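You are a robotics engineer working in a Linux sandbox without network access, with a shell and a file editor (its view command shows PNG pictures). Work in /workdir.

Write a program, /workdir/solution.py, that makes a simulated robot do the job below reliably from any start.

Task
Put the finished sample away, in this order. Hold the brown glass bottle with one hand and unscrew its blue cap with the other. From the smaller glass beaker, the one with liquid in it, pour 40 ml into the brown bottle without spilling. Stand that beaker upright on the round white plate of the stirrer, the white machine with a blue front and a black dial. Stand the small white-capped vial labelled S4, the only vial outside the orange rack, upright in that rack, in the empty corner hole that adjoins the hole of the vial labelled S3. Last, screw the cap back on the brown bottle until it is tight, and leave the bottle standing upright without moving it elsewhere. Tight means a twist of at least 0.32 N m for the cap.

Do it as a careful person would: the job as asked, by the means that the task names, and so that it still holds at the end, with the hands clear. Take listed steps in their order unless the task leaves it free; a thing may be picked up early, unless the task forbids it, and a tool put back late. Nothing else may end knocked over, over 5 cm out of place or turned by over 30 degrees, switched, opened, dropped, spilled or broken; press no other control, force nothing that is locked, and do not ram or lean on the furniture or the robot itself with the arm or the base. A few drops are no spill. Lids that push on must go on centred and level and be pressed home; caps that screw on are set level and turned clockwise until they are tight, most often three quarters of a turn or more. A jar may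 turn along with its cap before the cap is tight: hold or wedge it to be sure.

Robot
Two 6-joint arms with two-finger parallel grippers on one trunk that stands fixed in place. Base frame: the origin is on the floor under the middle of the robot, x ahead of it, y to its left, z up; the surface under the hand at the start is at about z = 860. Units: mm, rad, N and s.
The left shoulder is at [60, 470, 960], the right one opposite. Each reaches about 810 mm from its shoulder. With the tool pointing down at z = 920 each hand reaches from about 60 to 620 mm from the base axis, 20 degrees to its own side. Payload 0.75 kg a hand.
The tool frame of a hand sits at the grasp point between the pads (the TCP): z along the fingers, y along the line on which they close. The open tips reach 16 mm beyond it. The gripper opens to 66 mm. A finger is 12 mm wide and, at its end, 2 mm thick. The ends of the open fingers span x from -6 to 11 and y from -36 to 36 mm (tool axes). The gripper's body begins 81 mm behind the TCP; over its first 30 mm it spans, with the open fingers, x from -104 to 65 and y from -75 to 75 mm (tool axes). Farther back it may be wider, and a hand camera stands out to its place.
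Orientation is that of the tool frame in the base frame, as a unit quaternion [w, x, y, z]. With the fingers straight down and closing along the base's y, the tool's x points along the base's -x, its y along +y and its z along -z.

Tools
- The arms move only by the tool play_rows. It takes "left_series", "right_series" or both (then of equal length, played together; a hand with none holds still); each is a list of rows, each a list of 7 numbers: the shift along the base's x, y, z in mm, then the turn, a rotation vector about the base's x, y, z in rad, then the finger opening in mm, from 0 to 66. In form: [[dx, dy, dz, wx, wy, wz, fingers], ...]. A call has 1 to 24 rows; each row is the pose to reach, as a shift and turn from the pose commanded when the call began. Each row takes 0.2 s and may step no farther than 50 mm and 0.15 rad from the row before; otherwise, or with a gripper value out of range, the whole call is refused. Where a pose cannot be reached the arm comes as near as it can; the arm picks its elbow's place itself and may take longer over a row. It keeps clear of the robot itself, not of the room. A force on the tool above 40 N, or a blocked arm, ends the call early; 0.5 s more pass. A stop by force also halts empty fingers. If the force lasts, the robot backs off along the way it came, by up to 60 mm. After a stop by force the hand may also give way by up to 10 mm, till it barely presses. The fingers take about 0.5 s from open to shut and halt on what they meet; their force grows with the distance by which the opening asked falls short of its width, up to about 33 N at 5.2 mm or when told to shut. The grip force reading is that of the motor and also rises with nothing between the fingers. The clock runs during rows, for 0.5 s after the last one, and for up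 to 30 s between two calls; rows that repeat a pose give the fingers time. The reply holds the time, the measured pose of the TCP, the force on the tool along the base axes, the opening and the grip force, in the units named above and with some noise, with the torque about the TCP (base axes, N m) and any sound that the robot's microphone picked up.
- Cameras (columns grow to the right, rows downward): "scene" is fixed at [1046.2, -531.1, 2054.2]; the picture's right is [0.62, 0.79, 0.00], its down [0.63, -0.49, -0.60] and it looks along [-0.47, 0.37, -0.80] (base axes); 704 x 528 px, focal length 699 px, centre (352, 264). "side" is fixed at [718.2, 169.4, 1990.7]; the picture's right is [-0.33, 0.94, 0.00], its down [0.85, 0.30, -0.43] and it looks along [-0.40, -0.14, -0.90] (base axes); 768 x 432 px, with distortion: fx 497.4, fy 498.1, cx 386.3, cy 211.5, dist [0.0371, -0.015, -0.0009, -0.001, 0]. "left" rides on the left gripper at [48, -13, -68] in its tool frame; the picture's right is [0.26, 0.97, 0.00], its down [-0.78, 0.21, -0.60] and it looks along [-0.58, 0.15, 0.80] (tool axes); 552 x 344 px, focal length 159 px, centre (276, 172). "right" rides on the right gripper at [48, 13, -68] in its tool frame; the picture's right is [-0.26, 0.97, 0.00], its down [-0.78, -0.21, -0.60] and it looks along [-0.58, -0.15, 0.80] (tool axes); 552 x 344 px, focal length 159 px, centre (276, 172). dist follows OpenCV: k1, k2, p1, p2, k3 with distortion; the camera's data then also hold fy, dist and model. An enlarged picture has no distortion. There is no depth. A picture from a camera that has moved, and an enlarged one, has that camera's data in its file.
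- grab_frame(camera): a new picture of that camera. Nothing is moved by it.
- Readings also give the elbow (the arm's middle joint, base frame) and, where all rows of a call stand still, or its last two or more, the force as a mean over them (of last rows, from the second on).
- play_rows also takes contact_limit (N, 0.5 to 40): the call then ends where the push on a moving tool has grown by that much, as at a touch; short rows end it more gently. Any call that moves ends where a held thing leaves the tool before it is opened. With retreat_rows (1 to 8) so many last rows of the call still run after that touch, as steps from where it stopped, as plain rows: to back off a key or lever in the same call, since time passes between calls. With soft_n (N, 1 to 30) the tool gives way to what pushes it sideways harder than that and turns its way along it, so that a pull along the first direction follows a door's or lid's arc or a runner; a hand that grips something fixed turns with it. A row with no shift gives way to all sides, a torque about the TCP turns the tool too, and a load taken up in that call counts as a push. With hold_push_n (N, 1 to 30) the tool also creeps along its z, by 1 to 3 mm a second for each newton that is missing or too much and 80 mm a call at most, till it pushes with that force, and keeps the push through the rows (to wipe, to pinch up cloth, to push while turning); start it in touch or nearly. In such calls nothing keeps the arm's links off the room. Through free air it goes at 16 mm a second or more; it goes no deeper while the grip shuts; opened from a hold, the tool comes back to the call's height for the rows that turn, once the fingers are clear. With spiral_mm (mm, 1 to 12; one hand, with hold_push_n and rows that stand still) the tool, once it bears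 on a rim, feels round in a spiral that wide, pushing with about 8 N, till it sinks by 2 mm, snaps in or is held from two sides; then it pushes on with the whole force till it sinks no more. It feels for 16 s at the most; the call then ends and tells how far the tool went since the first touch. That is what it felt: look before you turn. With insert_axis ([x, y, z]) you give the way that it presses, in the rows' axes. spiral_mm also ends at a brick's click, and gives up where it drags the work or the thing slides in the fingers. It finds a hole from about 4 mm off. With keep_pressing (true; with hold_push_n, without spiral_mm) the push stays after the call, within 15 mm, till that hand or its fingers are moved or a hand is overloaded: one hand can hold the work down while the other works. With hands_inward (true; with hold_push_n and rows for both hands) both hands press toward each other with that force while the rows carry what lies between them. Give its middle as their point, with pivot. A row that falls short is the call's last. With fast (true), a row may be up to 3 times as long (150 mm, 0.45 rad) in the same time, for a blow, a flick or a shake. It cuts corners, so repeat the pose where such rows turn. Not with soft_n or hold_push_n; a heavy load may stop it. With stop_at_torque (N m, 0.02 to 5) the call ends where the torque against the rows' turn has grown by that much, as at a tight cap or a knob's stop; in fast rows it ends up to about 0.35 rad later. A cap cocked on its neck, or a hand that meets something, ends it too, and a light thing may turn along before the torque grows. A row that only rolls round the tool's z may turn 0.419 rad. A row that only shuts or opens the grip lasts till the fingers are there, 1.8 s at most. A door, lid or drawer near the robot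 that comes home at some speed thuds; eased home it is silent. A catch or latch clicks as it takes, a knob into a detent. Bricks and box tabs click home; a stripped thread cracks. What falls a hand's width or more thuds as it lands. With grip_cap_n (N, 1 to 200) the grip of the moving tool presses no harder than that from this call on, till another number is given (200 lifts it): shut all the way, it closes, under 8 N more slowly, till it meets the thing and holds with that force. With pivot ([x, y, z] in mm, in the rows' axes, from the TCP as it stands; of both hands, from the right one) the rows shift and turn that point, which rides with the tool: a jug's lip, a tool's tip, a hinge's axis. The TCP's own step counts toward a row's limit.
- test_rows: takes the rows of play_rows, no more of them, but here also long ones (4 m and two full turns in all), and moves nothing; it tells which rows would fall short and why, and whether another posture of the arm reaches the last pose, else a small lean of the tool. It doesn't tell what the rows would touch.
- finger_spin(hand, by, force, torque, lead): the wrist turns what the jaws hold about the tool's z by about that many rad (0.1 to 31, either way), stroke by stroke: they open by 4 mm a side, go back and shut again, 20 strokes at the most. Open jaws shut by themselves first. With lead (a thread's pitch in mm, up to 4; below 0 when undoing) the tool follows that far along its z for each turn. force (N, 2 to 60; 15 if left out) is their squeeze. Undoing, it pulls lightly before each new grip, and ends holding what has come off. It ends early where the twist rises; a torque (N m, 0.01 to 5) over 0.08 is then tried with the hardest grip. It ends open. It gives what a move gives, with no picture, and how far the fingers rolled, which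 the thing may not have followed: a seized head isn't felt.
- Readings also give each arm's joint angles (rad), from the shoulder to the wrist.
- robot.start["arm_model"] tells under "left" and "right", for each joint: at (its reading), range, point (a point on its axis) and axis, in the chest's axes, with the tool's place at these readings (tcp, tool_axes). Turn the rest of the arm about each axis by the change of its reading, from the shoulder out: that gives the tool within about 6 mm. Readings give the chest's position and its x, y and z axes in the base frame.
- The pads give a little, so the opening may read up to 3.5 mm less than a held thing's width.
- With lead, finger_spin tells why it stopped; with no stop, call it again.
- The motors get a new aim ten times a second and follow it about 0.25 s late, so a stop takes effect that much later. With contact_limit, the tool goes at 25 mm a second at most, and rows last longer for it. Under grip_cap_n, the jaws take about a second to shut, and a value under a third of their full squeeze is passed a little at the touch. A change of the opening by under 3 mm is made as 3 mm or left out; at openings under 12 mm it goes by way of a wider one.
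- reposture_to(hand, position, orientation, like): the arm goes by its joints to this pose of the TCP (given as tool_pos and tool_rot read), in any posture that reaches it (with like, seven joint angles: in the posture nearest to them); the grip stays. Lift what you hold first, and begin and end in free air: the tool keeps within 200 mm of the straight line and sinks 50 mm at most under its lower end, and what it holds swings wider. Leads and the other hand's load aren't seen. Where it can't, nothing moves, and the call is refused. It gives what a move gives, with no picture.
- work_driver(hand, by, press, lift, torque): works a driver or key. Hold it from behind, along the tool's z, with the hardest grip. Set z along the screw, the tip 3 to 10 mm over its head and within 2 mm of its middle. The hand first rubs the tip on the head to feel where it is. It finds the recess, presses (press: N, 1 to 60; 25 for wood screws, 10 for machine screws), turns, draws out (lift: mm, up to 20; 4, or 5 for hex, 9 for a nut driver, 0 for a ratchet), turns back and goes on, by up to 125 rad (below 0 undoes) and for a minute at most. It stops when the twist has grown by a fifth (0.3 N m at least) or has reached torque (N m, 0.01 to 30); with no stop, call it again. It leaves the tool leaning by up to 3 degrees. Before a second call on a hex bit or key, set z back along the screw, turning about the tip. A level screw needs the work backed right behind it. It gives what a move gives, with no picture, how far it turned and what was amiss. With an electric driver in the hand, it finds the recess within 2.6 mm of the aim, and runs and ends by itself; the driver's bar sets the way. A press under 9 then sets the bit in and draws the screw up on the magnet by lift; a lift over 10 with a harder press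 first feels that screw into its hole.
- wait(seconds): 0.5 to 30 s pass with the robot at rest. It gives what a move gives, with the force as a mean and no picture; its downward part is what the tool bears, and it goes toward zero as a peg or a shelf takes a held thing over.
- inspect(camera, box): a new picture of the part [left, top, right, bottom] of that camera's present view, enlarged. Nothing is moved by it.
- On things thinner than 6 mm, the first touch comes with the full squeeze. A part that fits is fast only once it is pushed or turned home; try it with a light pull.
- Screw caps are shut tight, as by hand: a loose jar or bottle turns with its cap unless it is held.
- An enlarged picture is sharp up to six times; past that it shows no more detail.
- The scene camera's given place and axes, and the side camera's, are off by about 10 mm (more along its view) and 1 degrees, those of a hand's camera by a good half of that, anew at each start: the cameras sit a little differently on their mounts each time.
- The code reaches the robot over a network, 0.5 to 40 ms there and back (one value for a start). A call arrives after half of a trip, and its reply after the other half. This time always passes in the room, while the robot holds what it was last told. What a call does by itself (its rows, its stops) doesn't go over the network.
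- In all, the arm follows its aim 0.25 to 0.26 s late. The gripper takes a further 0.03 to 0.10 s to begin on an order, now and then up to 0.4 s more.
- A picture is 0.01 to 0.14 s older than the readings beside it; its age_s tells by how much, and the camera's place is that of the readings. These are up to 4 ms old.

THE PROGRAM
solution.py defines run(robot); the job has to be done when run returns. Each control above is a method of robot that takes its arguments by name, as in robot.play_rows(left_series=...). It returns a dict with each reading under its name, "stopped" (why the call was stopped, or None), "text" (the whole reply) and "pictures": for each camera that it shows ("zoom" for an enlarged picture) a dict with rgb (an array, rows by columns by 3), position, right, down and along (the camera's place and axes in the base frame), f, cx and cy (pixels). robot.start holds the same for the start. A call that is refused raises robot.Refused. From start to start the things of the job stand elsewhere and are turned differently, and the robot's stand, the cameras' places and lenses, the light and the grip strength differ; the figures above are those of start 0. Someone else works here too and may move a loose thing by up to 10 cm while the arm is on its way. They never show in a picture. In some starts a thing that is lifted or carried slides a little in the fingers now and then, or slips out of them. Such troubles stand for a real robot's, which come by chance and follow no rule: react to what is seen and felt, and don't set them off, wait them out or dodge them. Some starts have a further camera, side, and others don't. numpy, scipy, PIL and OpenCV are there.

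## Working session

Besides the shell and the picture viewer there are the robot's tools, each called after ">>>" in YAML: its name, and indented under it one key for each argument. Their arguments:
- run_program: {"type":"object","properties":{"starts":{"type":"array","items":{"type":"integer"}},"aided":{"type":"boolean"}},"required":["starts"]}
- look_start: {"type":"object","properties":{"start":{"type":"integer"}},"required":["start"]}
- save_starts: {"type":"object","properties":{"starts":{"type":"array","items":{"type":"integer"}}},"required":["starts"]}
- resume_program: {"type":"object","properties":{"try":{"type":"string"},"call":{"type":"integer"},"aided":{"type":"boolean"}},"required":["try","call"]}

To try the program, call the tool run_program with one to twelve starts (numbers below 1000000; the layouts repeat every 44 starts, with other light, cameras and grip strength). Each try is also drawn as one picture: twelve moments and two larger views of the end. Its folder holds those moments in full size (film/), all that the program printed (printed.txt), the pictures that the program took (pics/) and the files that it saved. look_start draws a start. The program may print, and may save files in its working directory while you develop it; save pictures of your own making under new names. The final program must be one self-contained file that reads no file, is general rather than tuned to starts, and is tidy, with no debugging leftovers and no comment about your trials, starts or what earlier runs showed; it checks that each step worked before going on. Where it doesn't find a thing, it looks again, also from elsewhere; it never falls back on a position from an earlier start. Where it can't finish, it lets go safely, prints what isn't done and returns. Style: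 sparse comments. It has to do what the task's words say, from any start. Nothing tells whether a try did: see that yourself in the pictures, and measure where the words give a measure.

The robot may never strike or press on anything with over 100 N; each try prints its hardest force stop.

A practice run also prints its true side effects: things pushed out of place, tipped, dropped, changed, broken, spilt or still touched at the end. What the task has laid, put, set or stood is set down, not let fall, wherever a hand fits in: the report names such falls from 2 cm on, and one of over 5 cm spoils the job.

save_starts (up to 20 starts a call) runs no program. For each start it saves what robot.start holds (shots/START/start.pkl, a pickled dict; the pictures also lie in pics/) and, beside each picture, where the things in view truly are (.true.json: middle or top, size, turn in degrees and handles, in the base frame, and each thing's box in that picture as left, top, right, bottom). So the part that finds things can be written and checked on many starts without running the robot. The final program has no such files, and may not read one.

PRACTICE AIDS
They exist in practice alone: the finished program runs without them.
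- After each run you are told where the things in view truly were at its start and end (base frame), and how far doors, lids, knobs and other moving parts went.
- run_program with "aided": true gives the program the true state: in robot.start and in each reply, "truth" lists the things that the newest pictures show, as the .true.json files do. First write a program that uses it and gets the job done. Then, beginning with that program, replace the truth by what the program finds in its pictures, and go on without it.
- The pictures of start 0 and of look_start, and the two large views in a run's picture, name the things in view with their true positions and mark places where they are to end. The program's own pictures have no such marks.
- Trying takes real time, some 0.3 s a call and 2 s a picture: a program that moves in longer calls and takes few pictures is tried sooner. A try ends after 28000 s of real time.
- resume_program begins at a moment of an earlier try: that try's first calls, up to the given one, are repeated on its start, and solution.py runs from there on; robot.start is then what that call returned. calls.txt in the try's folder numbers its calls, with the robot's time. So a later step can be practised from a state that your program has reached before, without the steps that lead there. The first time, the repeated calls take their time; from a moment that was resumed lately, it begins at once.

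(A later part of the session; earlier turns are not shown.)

View /workdir/v/a.png

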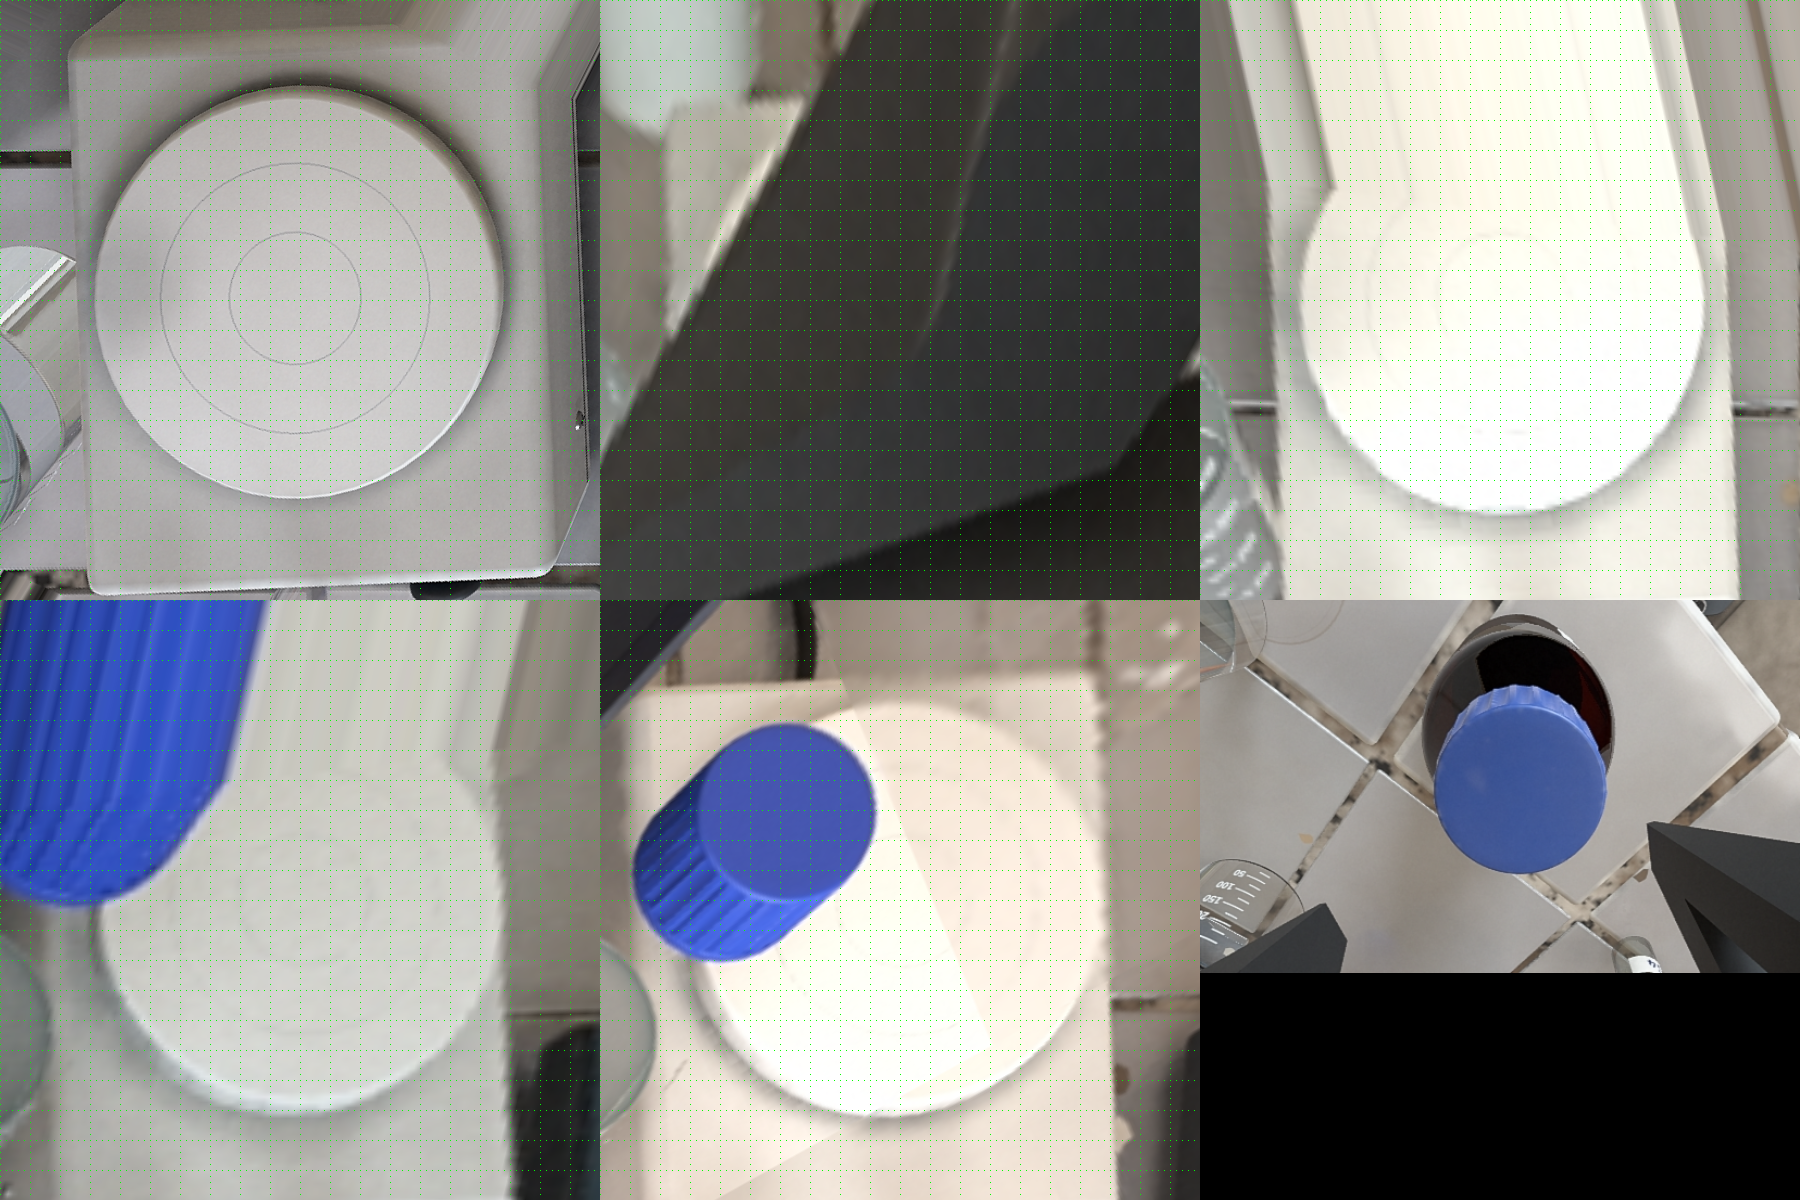

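```bash
cd /workdir; ls; ls src exp dev tools runs; wc -l src/*.py; cat tools/build.sh
```

```text
__pycache__
dev
exp
pics
runs
shots
solution.py
src
start0
tools
v
dev:
__pycache__
an1.py
an2.py
an3.py
an4.py
an5.py
an6.py
an7.py
base.py
dbg.py
fr.pkl
harness.py
kin.py
layouts.pkl
loc.py
prog.py
vis.py

exp:
d1.py
e1.py
e10.py
e11.py
e12.py
e2.py
e3.py
e4.py
e5.py
e6.py
e7.py
e8.py
e9.py

runs:
004_start5
005_start0
006_start0
006_start12
007_start12
008_start12
009_start12
010_start12
011_start12
012_start12
013_start12
014_start12
015_start12
016_start12
017_start12
018_start12
019_start12
020_start11
020_start13
020_start14
020_start16
020_start19
020_start2
020_start25
020_start3
020_start31
020_start35
020_start43
020_start5

src:
a_core.py
b_survey.py
c_fit.py

tools:
build.sh
mont.py
tab.py
tab2.py
  351 src/a_core.py
  177 src/b_survey.py
  155 src/c_fit.py
  683 total
#!/bin/bash
# build.sh [exp]: with an experiment file -> dev build; without -> final build
cd /workdir
cat src/[a-y]_*.py dev/harness.py > dev/prog.py
if [ -n "$1" ]; then cat dev/prog.py exp/$1.py > solution.py; else cat src/[a-z]_*.py > solution.py; fi
python3 -m py_compile solution.py
```

```bash
cd /workdir; cat src/a_core.py
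```

```text
"""Put the finished sample away: open the bottle, pour, stow beaker and vial, close the bottle.

Units are mm, rad, N and ml. The arms are first calibrated against the bench top.
"""
import copy

import cv2
import numpy as np
from scipy.optimize import least_squares
from scipy.spatial.transform import Rotation

BENCH = 860.0
UP = np.array([0.0, 0.0, 1.0])
OPEN = 66.0


class Failed(Exception):
    """A step could not be done."""


def turn(vector):
    return Rotation.from_rotvec(vector).as_matrix()


def turn_of(matrix):
    return Rotation.from_matrix(matrix).as_rotvec()


def rot_y(a):
    c, s = np.cos(a), np.sin(a)
    return np.array([[c, 0, s], [0, 1, 0], [-s, 0, c]])


def rot_z(a):
    c, s = np.cos(a), np.sin(a)
    return np.array([[c, -s, 0], [s, c, 0], [0, 0, 1]])


def facing(heading, pitch, roll=0.0):
    """Tool axes for fingers that point along heading, pitch below level."""
    return rot_z(heading) @ rot_y(np.pi / 2 + pitch) @ rot_z(roll)


def norm(v):
    return float(np.linalg.norm(v))


def unit(v):
    return np.asarray(v, float) / norm(v)


def wrap(a):
    return (a + np.pi) % (2 * np.pi) - np.pi


def bearing(v):
    return float(np.arctan2(v[1], v[0]))


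def level(a):
    return np.array([np.cos(a), np.sin(a), 0.0])


def at(xy, height):
    return np.array([xy[0], xy[1], BENCH + height])


def apart(a, b):
    return norm(np.subtract(a[:2], b[:2]))


class View:
    """A picture with its pinhole camera."""

    def __init__(self, picture):
        self.rgb = picture['rgb']
        self.f = picture['f']
        self.centre = np.array([picture['cx'], picture['cy']], float)
        self.p = np.array(picture['position'], float)
        u, _, v = np.linalg.svd(np.array([picture[k] for k in ('right', 'down', 'along')], float).T)
        self.R = u @ v
        self.signals = {}

    def signal(self, make):
        if make not in self.signals:
            self.signals[make] = make(self.rgb)
        return self.signals[make]

    def placed(self, R, p):
        view = copy.copy(self)
        view.R, view.p = R, p
        return view

    def shifted(self, x):
        return self.placed(turn(x[3:]) @ self.R, self.p + x[:3])

    def depth(self, points):
        return (np.asarray(points, float) - self.p) @ self.R[:, 2]

    def project(self, points):
        d = (np.asarray(points, float) - self.p) @ self.R
        return self.centre + self.f * d[..., :2] / np.maximum(d[..., 2:], 1e-3)

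    def ray(self, uv):
        d = (np.asarray(uv, float) - self.centre) / self.f
        return np.concatenate([d, np.ones(d.shape[:-1] + (1,))], -1) @ self.R.T

    def hit(self, uv, height=0.0):
        d = self.ray(uv)
        return self.p + d * ((BENCH + height - self.p[2]) / d[..., 2:])

    def inside(self, uv, margin=0):
        h, w = self.rgb.shape[:2]
        return (uv[..., 0] > margin) & (uv[..., 0] < w - margin) & (uv[..., 1] > margin) & (uv[..., 1] < h - margin)

    def sample(self, image, uv):
        uv = (uv - 0.5).astype(np.float32)
        return cv2.remap(image, uv[..., 0], uv[..., 1], cv2.INTER_LINEAR, borderMode=cv2.BORDER_REPLICATE)


class Arm:
    """One arm: kinematics, calibration and moves that allow for the joints' friction."""

    UPPER, UPPER_LEAN, FORE, HAND = 305.85, 0.196, 300.0, 199.8
    JOINTS = [0, 1, 3, 4, 5, 6]
    PLAY = np.array([0.0025, 0.018, 0.008, 0.002, 0.003, 0.002])
    LEAST_BEND = 0.42

    def __init__(self, robot, side):
        self.robot, self.side = robot, side
        start = robot.start
        model = start['arm_model'][side]
        self.base = np.add(start['chest position'], model['point'][1])
        self.sign = np.array([1.0] * 6 if side == 'right' else [-1.0, 1, 1, -1, 1, -1])
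        self.limits = np.array(model['range'])[self.JOINTS].T
        self.error = np.zeros(15)
        self.lag = np.zeros(6)
        self.grip = OPEN
        self.read(start)
        self.home = self.q.copy()
        R, p = self.forward(self.q)
        camera = View(start['pictures'][side])
        self.mount = R.T @ camera.R, R.T @ (camera.p - p)
        self.frame = camera.rgb.shape[1::-1], camera.f, camera.centre

    def chain(self, q):
        waist = rot_z(q[0])
        elbow = self.base + (waist @ rot_y(q[1] + self.UPPER_LEAN))[:, 2] * self.UPPER
        fore = waist @ rot_y(q[1] + q[2])
        wrist = elbow + fore[:, 2] * self.FORE
        rolled = fore @ rot_z(q[3])
        R = rolled @ rot_y(q[4]) @ rot_z(q[5])
        axes = np.array([UP, waist[:, 1], waist[:, 1], fore[:, 2], rolled[:, 1], R[:, 2]])
        return R, wrist + R[:, 2] * self.HAND, axes, np.array([self.base, self.base, elbow, wrist, wrist, wrist])

    def forward(self, q):
        return self.chain(q)[:2]

    def jacobian(self, q):
        _, p, axes, points = self.chain(q)
        return np.vstack([np.cross(axes, p - points).T, axes.T])

    def levers(self, q):
        """How far upper arm, forearm and hand stand out from the shoulder's plumb line, each up to 1."""
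        R, _, axes, _ = self.chain(q)
        out = np.cross(R[:, 2], -UP)
        return np.sin(q[1] + self.UPPER_LEAN), np.sin(q[1] + q[2]), axes @ out

    def sag(self, q):
        upper, fore, hand = self.levers(q)
        return 1e-3 * np.array([0, 18 * upper + 13 * fore + 5 * hand[1], 4 * fore + 2 * hand[2], 0, 5 * hand[4], 0])

    def offsets(self, q, error=None):
        e = self.error if error is None else error
        upper, fore, hand = self.levers(q)
        return e[:6] + [0, e[12] * (upper + 0.7 * fore), e[13] * fore, e[14] * hand[3], e[14] * hand[4], 0]

    def pose(self, q=None, error=None):
        """True axes and place of the tool at these joint readings."""
        q = self.q if q is None else q
        return self.forward(q + self.offsets(q, error))

    def eye(self, q=None, error=None):
        e = self.error if error is None else error
        R, p = self.pose(q, e)
        return R @ turn(e[9:12]) @ self.mount[0], p + R @ (self.mount[1] + e[6:9])

    def balls(self, q):
        """Balls (x, y, z, radius) that roughly cover the arm."""
        R, p, _, joints = self.chain(q)
        nodes = np.c_[[self.base - 100 * UP, self.base, joints[2], joints[3], p - 130 * R[:, 2], p - 90 * R[:, 2], p],
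                      [60, 50, 40, 40, 40, 75, 20]]
        return np.vstack([np.linspace(a, b, n) for a, b, n in zip(nodes, nodes[1:], (2, 7, 7, 2, 1, 4))])

    def hides(self, eye, points, q=None):
        """Which points the arm hides from an eye."""
        balls = self.balls(self.q if q is None else q)
        rays = np.reshape(points, (-1, 3)) - eye
        length = np.linalg.norm(rays, axis=1, keepdims=True)
        along = rays / length @ (balls[:, :3] - eye).T
        return np.any((((balls[:, :3] - eye) ** 2).sum(1) - along ** 2 < balls[:, 3] ** 2) & (along < length), axis=1)

    def solve(self, R, p, near=None):
        """Joint readings that truly put the tool at this pose, or None."""
        near = self.q if near is None else near
        w = p - R[:, 2] * self.HAND - self.base
        out = np.hypot(w[0], w[1])
        c = (w @ w - self.UPPER ** 2 - self.FORE ** 2) / (2 * self.UPPER * self.FORE)
        if not -1 < c < np.cos(self.LEAST_BEND - self.UPPER_LEAN):
            return None
        bend = np.arccos(c)
        lean = np.arctan2(out, w[2]) - np.arctan2(self.FORE * np.sin(bend), self.UPPER + self.FORE * np.cos(bend))
        M = (rot_z(bearing(w)) @ rot_y(lean + bend)).T @ R
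        found = []
        for s in (1, -1):
            q = np.array([bearing(w), lean - self.UPPER_LEAN, bend + self.UPPER_LEAN, np.arctan2(s * M[1, 2], s * M[0, 2]),
                          s * np.arccos(np.clip(M[2, 2], -1, 1)), np.arctan2(s * M[2, 1], -s * M[2, 0])])
            q -= self.offsets(q - self.offsets(q))
            if np.all(q > self.limits[0] + 0.03) and np.all(q < self.limits[1] - 0.03):
                found.append(q)
        return min(found, key=lambda q: np.abs(q - near).sum(), default=None)

    def read(self, reply):
        self.reply = reply
        self.width = reply[self.side + '_grip_width']
        q = np.array(reply[self.side + '_joint angles'])[self.JOINTS] * self.sign
        _, p, axes, points = self.chain(q)
        at_elbow = np.zeros((3, 6))
        at_elbow[:, :2] = np.cross(axes[:2], points[2] - self.base).T
        A = np.vstack([self.jacobian(q)[:3] / 0.15, at_elbow / 0.15, np.eye(6) / 6e-4])
        b = np.r_[(reply[self.side + '_tool_pos'] - p) / 0.15, (reply[self.side + '_elbow'] - points[2]) / 0.15, np.zeros(6)]
        self.q = q + np.linalg.lstsq(A, b, rcond=None)[0]

    def play(self, aims, grip=None, **options):
        """Send motor aims (joint space) as rows; gives why it stopped, or None."""
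        self.grip = self.grip if grip is None else float(np.clip(grip, 0, OPEN))
        while len(aims):
            last = self.q + self.lag
            R0, p0 = Ra, pa = self.forward(last - self.sag(last))
            rows = []
            while len(aims) and len(rows) < 24:
                share = 1.0
                while True:
                    aim = last + share * (aims[0] - last)
                    R, p = self.forward(aim - self.sag(aim))
                    if norm(p - pa) < 48 and norm(turn_of(R @ Ra.T)) < 0.145:
                        break
                    share *= 0.7
                aims = aims[1:] if share == 1 else aims
                last, Ra, pa = aim, R, p
                rows.append([float(v) for v in (*(p - p0), *turn_of(R @ R0.T), self.grip)])
            self.read(self.robot.play_rows(**{self.side + '_series': rows}, **options))
            self.lag = np.clip(last - self.q, -self.PLAY, self.PLAY)
            if self.reply['stopped']:
                self.lag = np.clip(self.sag(self.q), -self.PLAY, self.PLAY)
                return self.reply['stopped']
        return None

    def follow(self, path, rest=0, **options):
        """Pass through joint readings, one a row, leading each joint by its friction."""
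        aims, lag, last = [], self.lag, self.q
        for q in path:
            lag = np.clip(lag + 6 * (q - last), -self.PLAY, self.PLAY)
            aims.append(q + lag)
            last = q
        return self.play(aims + aims[-1:] * rest, **options)

    @staticmethod
    def eased(rows):
        """Shares of a way that takes this many rows at full speed, with a soft start and stop."""
        n = int(np.ceil(rows)) + (3 if rows > 1 else 1)
        k = np.arange(n)
        speed = np.minimum(1, np.minimum((k + 1) / 2.5, (n - k - 0.5) / 3))
        return np.cumsum(speed) / speed.sum()

    def swing(self, goal, speed=180.0, **options):
        """Go to joint readings by the joints."""
        poses = [self.forward(self.q + s * (goal - self.q)) for s in np.linspace(0, 1, 9)]
        way = max(max(norm(b[1] - a[1]), 300 * norm(turn_of(b[0] @ a[0].T))) for a, b in zip(poses, poses[1:])) * 8
        way = max(way, 150 * np.abs(goal - self.q).max())
        return self.follow([self.q + s * (goal - self.q) for s in self.eased(way / (0.2 * speed))], **options)

    def trace(self, poses):
        """Joint readings along true poses, or None where one is out of reach."""
        path, q = [], self.q
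        for R, p in poses:
            q = self.solve(R, p, q)
            if q is None:
                return None
            path.append(q)
        return path

    def line(self, R, p, speed=100.0, **options):
        """Go straight to a true pose."""
        R0, p0 = self.pose()
        w = turn_of(R @ R0.T)
        way = max(norm(p - p0), 200 * norm(w))
        path = self.trace([(turn(s * w) @ R0, p0 + s * (p - p0)) for s in self.eased(way / (0.2 * speed))])
        if path is None or np.abs(np.diff([self.q] + path, axis=0)).max() > 0.5:
            goal = self.solve(R, p)
            if goal is None:
                raise Failed(f'the {self.side} hand does not reach {np.round(p)}')
            return self.swing(goal, speed, **options)
        return self.follow(path, **options)

    def settle(self, R, p, across=0.7, along=2.5, tilt=0.02, point=np.zeros(3), tries=6):
        """Correct the rest error of a point of the tool. Shoulder and elbow stick, so they move only if they must."""
        goal = p + R @ point
        for _ in range(tries):
            Rn, pn = self.pose()
            miss, twist = goal - pn - Rn @ point, turn_of(R @ Rn.T)
            local = Rn.T @ miss
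            if norm(local[:2]) < across and abs(local[2]) < along and norm(twist) < tilt:
                return True
            J = self.jacobian(self.q + self.offsets(self.q))
            J[:3] += np.cross(J[3:].T, Rn @ point).T
            scale = np.array([across / 3, across / 3, along] + [tilt] * 3)
            A = np.vstack([Rn.T @ J[:3], J[3:]]) / scale[:, None]
            b = np.r_[local, twist] / scale
            for free in ([0, 3, 4, 5], [0, 1, 3, 4, 5], [0, 2, 3, 4, 5], list(range(6))):
                step = np.zeros(6)
                step[free] = np.linalg.solve(A[:, free].T @ A[:, free] + 100 * np.eye(len(free)), A[:, free].T @ b)
                if norm(b - A @ step) < 0.8:
                    break
            lag = np.where(np.abs(step) > 4e-4, np.sign(step) * self.PLAY, self.lag)
            lag[1:3] = np.where(step[1:3] == 0, 0.3 * self.lag[1:3], lag[1:3])
            self.play([self.q + 0.5 * step + lag, self.q + step + lag])
        return False

    def fingers(self, width, rest=1, **options):
        return self.play([self.q + self.lag] * (1 + rest), grip=width, **options)

    def look(self, target=None, radius=None):
        """A picture from the hand, enlarged round a target if one is given."""
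        (w, h), f, centre = self.frame
        R, p = self.eye()
        box = [0, 0, w, h] if target is None else box_round((target - p) @ R, radius, f, centre, w, h)
        view = View(self.robot.inspect(camera=self.side, box=box)['pictures']['zoom']).placed(R, p)
        view.q = self.q.copy()
        return view


def box_round(d, radius, f, centre, w, h):
    """Part of a w by h picture that shows a ball at d (camera axes)."""
    if d[2] < 20:
        return [0, 0, w, h]
    uv = centre + f * d[:2] / d[2]
    half_h = float(np.clip(radius * f * norm(d) / d[2] ** 2, h / 12, h / 2))
    half = np.array([half_h * w / h, half_h])
    uv = np.clip(uv, half, [w, h] - half)
    return [int(round(v)) for v in (*(uv - half), *(uv + half))]
```

```bash
cd /workdir; cat src/b_survey.py; cat src/c_fit.py
```

```text
class Bench:
    """Map of the bench top from the scene camera; hand pictures matched to it calibrate cameras and arms."""

    AREA = (240.0, 720.0, -620.0, 480.0)
    SCENE_SPREAD = [8, 8, 12, 0.015, 0.015, 0.015]
    ARM_SPREAD = [0.02, 0.015, 0.015, 0.06, 0.05, 0.06, 4, 4, 8, 0.008, 0.008, 0.008, 0.004, 0.004, 0.006]

    def __init__(self, robot, arms):
        self.robot, self.arms = robot, arms
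        self.given = View(robot.start['pictures']['scene'])
        self.error = np.zeros(6)
        self.sightings = []
        x0, x1, y0, y1 = self.AREA
        x, y = np.meshgrid(np.arange(x0, x1), np.arange(y0, y1), indexing='ij')
        self.grid = np.dstack([x, y, np.full_like(x, BENCH)])
        self.pixels = self.given.project(self.grid)

    def scene(self):
        return self.given.shifted(self.error)

    def zoom(self, target, radius):
        """An enlarged picture from the scene camera."""
        scene = self.scene()
        h, w = scene.rgb.shape[:2]
        box = box_round((target - scene.p) @ scene.R, radius, scene.f, scene.centre, w, h)
        return View(self.robot.inspect(camera='scene', box=box)['pictures']['zoom']).placed(scene.R, scene.p)

    def mosaic(self, scale=3):
        """The scene camera's view of the bench, put together from enlarged pictures."""
        view = self.scene()
        h, w = view.rgb.shape[:2]
        wanted = view.project(self.grid[30:400:20, 150:900:20].reshape(-1, 3))
        whole = self.robot.inspect(camera='scene', box=[0, 0, w, h])['pictures']['zoom']['rgb']
        rgb = cv2.resize(whole, None, fx=scale, fy=scale, interpolation=cv2.INTER_CUBIC)
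        view.f, view.centre = view.f * scale, view.centre * scale
        for i, j in np.ndindex(scale, scale):
            box = [i * w // scale, j * h // scale, -(-(i + 1) * w // scale), -(-(j + 1) * h // scale)]
            if np.all((wanted > box[:2]) & (wanted < box[2:]), axis=1).sum() < 8:
                continue
            tile = View(self.robot.inspect(camera='scene', box=box)['pictures']['zoom'])
            k = view.f / tile.f
            shift = view.centre - k * tile.centre + 0.5 * (k - 1)
            rgb = cv2.warpAffine(tile.rgb, np.array([[k, 0, shift[0]], [0, k, shift[1]]]), rgb.shape[1::-1],
                                 dst=rgb, borderMode=cv2.BORDER_TRANSPARENT)
        view.rgb = rgb
        return view

    def flatten(self, view):
        """Fine texture of the bench as seen from straight above at 1 mm a pixel, and where it is valid."""
        uv = view.project(self.grid)
        blur = ((self.grid - view.p) ** 2).sum(2) / (view.p[2] - BENCH) / view.f
        valid = view.inside(uv, 1) & (view.depth(self.grid) > 10) & (blur < 5)
        valid = cv2.erode(valid.astype(np.uint8), np.ones((9, 9), np.uint8))
        grey = np.log(view.rgb.astype(np.float32).mean(2) + 8)
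        flat = view.sample(cv2.GaussianBlur(grey, (0, 0), 0.5), uv)
        fine = cv2.GaussianBlur(flat, (0, 0), 1.2) - cv2.GaussianBlur(flat, (0, 0), 7)
        return np.clip(fine, -0.5, 0.3) * valid, valid

    def draw(self):
        self.overview = self.mosaic()
        self.map, valid = self.flatten(self.overview)
        grain = cv2.cornerMinEigenVal(cv2.GaussianBlur(self.map, (0, 0), 1), 15)
        grain *= cv2.erode(valid, np.ones((21, 21), np.uint8))
        peaks = (grain == cv2.dilate(grain, np.ones((17, 17), np.uint8))) & (grain > np.percentile(grain[valid > 0], 60))
        self.marks = np.argwhere(peaks)

    def match(self, view, half, reach, least):
        """Marks found again in a view: their numbers, pixels, weights (2 by 2) and scores."""
        flat, valid = self.flatten(view)
        pad = half + reach
        flat, drawn = np.pad(flat, pad), np.pad(self.map, pad)
        valid = cv2.dilate(valid, np.ones((reach, reach), np.uint8))
        found = []
        for n, (i, j) in enumerate(self.marks):
            if not valid[i, j]:
                continue
            patch = drawn[i + reach:i + pad + half + 1, j + reach:j + pad + half + 1]
            s = cv2.matchTemplate(flat[i:i + 2 * pad + 1, j:j + 2 * pad + 1], patch, cv2.TM_CCOEFF_NORMED)
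            a, b = np.unravel_index(s.argmax(), s.shape)
            if s[a, b] < least or min(a, b) < 1 or max(a, b) >= 2 * reach:
                continue
            s = s[a - 1:a + 2, b - 1:b + 2].astype(float)
            mixed = (s[2, 0] + s[0, 2] - s[0, 0] - s[2, 2]) / 4
            curve = np.array([[2 * s[1, 1] - s[0, 1] - s[2, 1], mixed], [mixed, 2 * s[1, 1] - s[1, 0] - s[1, 2]]])
            sharp, ways = np.linalg.eigh(curve)
            if sharp[0] < 1e-4:
                continue
            fine = np.linalg.solve(curve, [(s[2, 1] - s[0, 1]) / 2, (s[1, 2] - s[1, 0]) / 2])
            if np.abs(fine).max() < 1.5:
                place = self.grid[i, j] + [a - reach + fine[0], b - reach + fine[1], 0]
                found.append((n, view.project(place), (ways * np.sqrt(sharp / sharp[1])).T, s[1, 1]))
        return [np.array(column) for column in zip(*found)] if len(found) >= 6 else None

    def register(self, arm, view, reach):
        """Match a hand picture to the map and keep what fits one camera pose."""
        x, rng = np.zeros(6), np.random.default_rng(0)
        spread = np.array([20, 20, 20, 0.07, 0.07, 0.07])
        for half, far, least, noise in ((32, reach, 0.4, 4), (22, 10, 0.55, 1.5), (16, 4, 0.65, 0.5)):
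            found = self.match(view.shifted(x), half, far, least)
            if found is None:
                return False
            which, uv, weight, score = found
            places = self.grid[tuple(self.marks[which].T)]

            def misses(y):
                return np.einsum('nij,nj->ni', weight, (view.shifted(y).hit(uv) - places)[:, :2]).ravel()

            if half == 32:
                now = misses(x)
                J = np.array([misses(0.01 * d) - now for d in np.diag(spread)]).T * 100
                guesses = []
                for _ in range(300):
                    k = 2 * rng.choice(len(which), 3, replace=False)
                    A = J[np.r_[k, k + 1]]
                    y = np.linalg.solve(A.T @ A + 5 * np.eye(6), -A.T @ now[np.r_[k, k + 1]])
                    guesses.append((score @ np.exp(-((now + J @ y).reshape(-1, 2) ** 2).sum(1) / 32), y))
                x = max(guesses, key=lambda guess: guess[0])[1] * spread
            x = least_squares(lambda y: np.r_[misses(y) / noise, y / spread], x, loss='cauchy', x_scale=spread).x
        good = np.linalg.norm(misses(x).reshape(-1, 2), axis=1) < 1.2
        if good.sum() < max(8, 0.6 * len(good)):
            return False
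        self.sightings.append((arm, view, self.pixels[tuple(self.marks[which[good]].T)], uv[good], weight[good]))
        return True

    def adjust(self):
        """Fit the scene camera's and both arms' errors to all sightings; gives each sighting's misfit."""
        spread = np.r_[self.SCENE_SPREAD, self.ARM_SPREAD, self.ARM_SPREAD]
        part = {self.arms[0]: slice(6, 21), self.arms[1]: slice(21, 36)}

        def misses(x):
            scene = self.given.shifted(x[:6])
            return [np.einsum('nij,nj->ni', weight,
                              (view.placed(*arm.eye(view.q, x[part[arm]])).hit(uv) - scene.hit(pixels))[:, :2]).ravel()
                    for arm, view, pixels, uv, weight in self.sightings]

        x = np.r_[self.error, self.arms[0].error, self.arms[1].error]
        x = least_squares(lambda y: np.r_[np.concatenate(misses(y)) / 1.2, y / spread], x, loss='soft_l1',
                          x_scale=spread, max_nfev=8).x
        self.error = x[:6]
        scene = self.scene()
        self.grid = scene.hit(self.pixels)
        self.overview = self.overview.placed(scene.R, scene.p)
        for arm in self.arms:
            arm.error = x[part[arm]]
        return [float(np.sqrt(np.mean(m ** 2))) for m in misses(x)]

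    def sight(self, arm):
        """Take a hand picture and use it to calibrate."""
        view = arm.look()
        seen = sum(s[0] is arm for s in self.sightings)
        if not self.register(arm, view, 55 if seen < 3 else 25):
            return False
        self.adjust()
        return True

    def parking(self, arm):
        """Joint readings at which the arm is out of the way and hides least from the scene camera."""
        wanted, eye = self.grid[50:300:20, 200:800:20], self.scene().p
        places = [(abs(a), arm.solve(facing(a, 1.4), at(arm.base + 250 * level(a), 330)))
                  for a in np.sign(arm.base[1]) * np.arange(0, 1.8, 0.35)]
        return min(places, key=lambda place: arm.hides(eye, wanted, place[1]).mean() + 0.01 * place[0])[1]

    def calibrate(self, arm):
        side = 1 if arm.side == 'left' else -1
        stops = [(340, 330, 270, 0.0, 1.95, 0.0), (330, 190, 250, 0.2, 1.65, 1.3), (380, 150, 250, -0.2, 1.5, -1.4),
                 (400, 60, 250, 0.0, 0.6, -2.6), (420, 0, 250, 0.3, 0.2, -1.9), (400, 100, 240, 0.0, 0.95, 0.0),
                 (420, 20, 250, -0.3, 0.3, 1.9), (380, 250, 250, 0.2, 0.9, 2.6)]
        for x, y, height, heading, pitch, roll in stops:
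            p = at((x, side * y), height)
            q = arm.solve(facing(bearing(p - arm.base) + side * heading, pitch, side * roll), p)
            if q is not None:
                arm.swing(q, speed=220, rest=1)
                self.sight(arm)
        if sum(s[0] is arm for s in self.sightings) < 4:
            raise Failed(f'the {arm.side} arm could not be calibrated')


def tones(rgb):
    """Colours on a scale on which a step of 1 is one percent."""
    return 100 * np.log(rgb.astype(np.float32) + 15)


def brightness(rgb):
    return tones(rgb).mean(2)


def darkness(rgb):
    return -brightness(rgb)


def blueness(rgb):
    return tones(rgb) @ np.float32([-1, 0, 1])


def orangeness(rgb):
    return tones(rgb) @ np.float32([1.3, 0, -1])


def wetness(rgb):
    return tones(rgb) @ np.float32([-2.3, 0.9, 0.9])


def ring(radius, z, n=72):
    a = np.arange(n) * 2 * np.pi / n
    return np.c_[radius * np.cos(a), radius * np.sin(a), np.full(n, float(z))]


def rectangle(middle, size, z, n=12):
    s, o = (np.arange(n) + 1) / (n + 1) - 0.5, np.full(n, 0.5)
    return np.c_[middle[0] + size[0] * np.r_[s, o, -s, -o], middle[1] + size[1] * np.r_[-o, s, o, -s], np.full(4 * n, float(z))]


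class Edge:
    """A contour of a thing: a step down in a signal from inside to outside, or a line of some width."""

    def __init__(self, points, signal, contrast, width=0.0, hull=False, either=False, keep=None):
        self.cloud, self.signal, self.contrast = np.vstack(points), signal, contrast
        self.width, self.hull, self.either, self.keep = width, hull, either, keep

    def points(self, project):
        if not self.hull:
            return self.cloud
        uv = project(self.cloud)
        hull = cv2.convexHull(uv.astype(np.float32), returnPoints=False).ravel()
        hull = np.r_[hull, hull[0]]
        way = np.r_[0, np.cumsum(np.linalg.norm(np.diff(uv[hull], axis=0), axis=1))]
        stops = np.linspace(0, way[-1], 90, endpoint=False)
        return np.column_stack([np.interp(stops, way, self.cloud[hull, k]) for k in range(3)])

    def strength(self, inner, on, outer):
        if not self.width:
            return np.abs(inner - outer) if self.either else inner - outer
        ridge = on - 0.7 * np.maximum(inner, outer) - 0.3 * np.minimum(inner, outer)
        return np.maximum(ridge, 0.7 * np.minimum(inner, outer) + 0.3 * np.maximum(inner, outer) - on) if self.either else ridge

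    def seek(self, view, place, reach):
        """Where the contour lies in a view, up to reach mm off: points, pixels, normals per mm, count of points in view."""
        points = self.points(lambda cloud: view.project(place(cloud)))
        uv = view.project(place(points))
        scale = view.f / max(view.depth(place(points)).mean(), 20)
        soft = max(1.0, 0.35 * scale * self.width if self.width else 0.1 * scale * reach)
        along = np.roll(uv, -1, 0) - np.roll(uv, 1, 0)
        out = along[:, ::-1] * [1, -1] / np.maximum(np.linalg.norm(along, axis=1, keepdims=True), 1e-6)
        out *= np.sign(((uv - uv.mean(0)) * out).sum())
        n = int(2 * (reach * scale + 6 * soft))
        steps = np.arange(-n, n + 1) / 2
        spots = uv[:, None] + steps[:, None] * out[:, None]
        values = sum(view.sample(view.signal(self.signal), spots + k * along[:, None] / 8) for k in (-1, 0, 1)) / 3
        values = cv2.GaussianBlur(values, (2 * int(6 * soft) + 1, 1), 2 * soft, borderType=cv2.BORDER_REPLICATE)
        gap = int(round((5 if self.width else 3) * soft))
        score = self.strength(np.roll(values, gap, 1), values, np.roll(values, -gap, 1))
        peak = (score >= np.roll(score, 1, 1)) & (score >= np.roll(score, -1, 1)) & (np.abs(steps) <= reach * scale + 0.5)
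        merit = np.tanh(score / (4 * self.contrast)) * (1 - 0.5 * (steps / (reach * scale + 1)) ** 2)
        k = np.where(peak, merit, -2).argmax(1)
        a, b, c = (score[np.arange(len(k)), k + d] for d in (-1, 0, 1))
        shown = view.inside(uv, 3) & (True if self.keep is None else self.keep(points))
        good = shown & peak.any(1) & (b > self.contrast)
        offset = steps[k] + 0.25 * (a - c) / np.minimum(a + c - 2 * b, -1e-6)
        return points[good], (uv + offset[:, None] * out)[good], out[good] / scale, shown.sum()


STANDING = (10, 10, 0.01, 1e-5, 1e-5, 1e-5)


def fit(views, edges, p, R=np.eye(3), spread=STANDING, reaches=(6, 3, 1.5)):
    """Fit a thing's pose to its edges; gives its place, its axes and the share of the edges found in each view."""
    p0, spread, x = np.array(p, float), np.array(spread, float), np.zeros(6)

    def placed(y, points):
        return p0 + y[:3] + points @ (turn(y[3:]) @ R).T

    def misses(y):
        return [((views[i].project(placed(y, points)) - uv) * out).sum(1) for i, points, uv, out, _ in found]

    for reach in reaches:
        found = [(i, *edge.seek(view, lambda points: placed(x, points), reach)) for i, view in enumerate(views) for edge in edges]
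        x = least_squares(lambda y: np.r_[np.concatenate(misses(y)) * 4 / reach, y / spread], x, loss='cauchy',
                          x_scale=spread, max_nfev=25).x
    share = np.zeros((2, len(views)))
    for m, (i, *_, n) in zip(misses(x), found):
        share[:, i] += (np.abs(m) < 0.5 * reaches[-1]).sum(), n
    return p0 + x[:3], turn(x[3:]) @ R, share[0] / np.maximum(share[1], 30)


class Plane:
    """A level grid on which pictures are laid to search them for things of known height."""

    def __init__(self, low, high, step=1.5):
        self.step = step
        self.xy = np.dstack(np.meshgrid(np.arange(low[0], high[0], step), np.arange(low[1], high[1], step), indexing='ij'))

    def lay(self, view, signal, height):
        """A view's signal on the grid at this height, and where it is in view and sharp."""
        points = np.dstack([self.xy, np.full(self.xy.shape[:2], BENCH + height)])
        uv = view.project(points)
        blur = ((points - view.p) ** 2).sum(2) / max(view.p[2] - BENCH - height, 1) / view.f
        return view.sample(view.signal(signal), uv), view.inside(uv, 1) & (view.depth(points) > 10) & (blur < 6)

    def circles(self, view, radius, height, signal, contrast, line=False):
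        """For each place, the share of a circle round it that shows in the view."""
        flat, valid = self.lay(view, signal, height)
        flat = cv2.GaussianBlur(flat, (0, 0), 0.7)
        edge = Edge([ring(radius, height)], signal, contrast, width=line)

        def moved(image, d):
            shift = np.float32([[1, 0, -d[1] / self.step], [0, 1, -d[0] / self.step]])
            return cv2.warpAffine(image, shift, image.shape[::-1], borderMode=cv2.BORDER_REPLICATE)

        total = np.zeros_like(flat)
        for out in ring(1, 0, 20):
            across = np.cross(UP, out)
            smooth = (moved(flat, 2 * across) + moved(flat, -2 * across)) / 2
            gap = out * (3 if line else 2)
            strength = edge.strength(moved(smooth, -gap), smooth, moved(smooth, gap))
            total += moved(np.clip(strength / contrast, -0.5, 1) * valid, radius * out) / 20
        return total

    def peaks(self, score, count=3, gap=30):
        """The best places and their scores."""
        score, found = score.copy(), []
        for _ in range(count):
            best = np.unravel_index(score.argmax(), score.shape)
            found.append((at(self.xy[best], 0), float(score[best])))
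            score[np.linalg.norm(self.xy - self.xy[best], axis=2) < gap] = -1
        return found

    def search(self, views, circles, count=3):
        """The places at which most views show these circles."""
        shares = np.sort([sum(self.circles(view, *circle) for circle in circles) for view in views], axis=0)
        return self.peaks(shares[-max(2, len(views) // 4):].mean(0), count)
```

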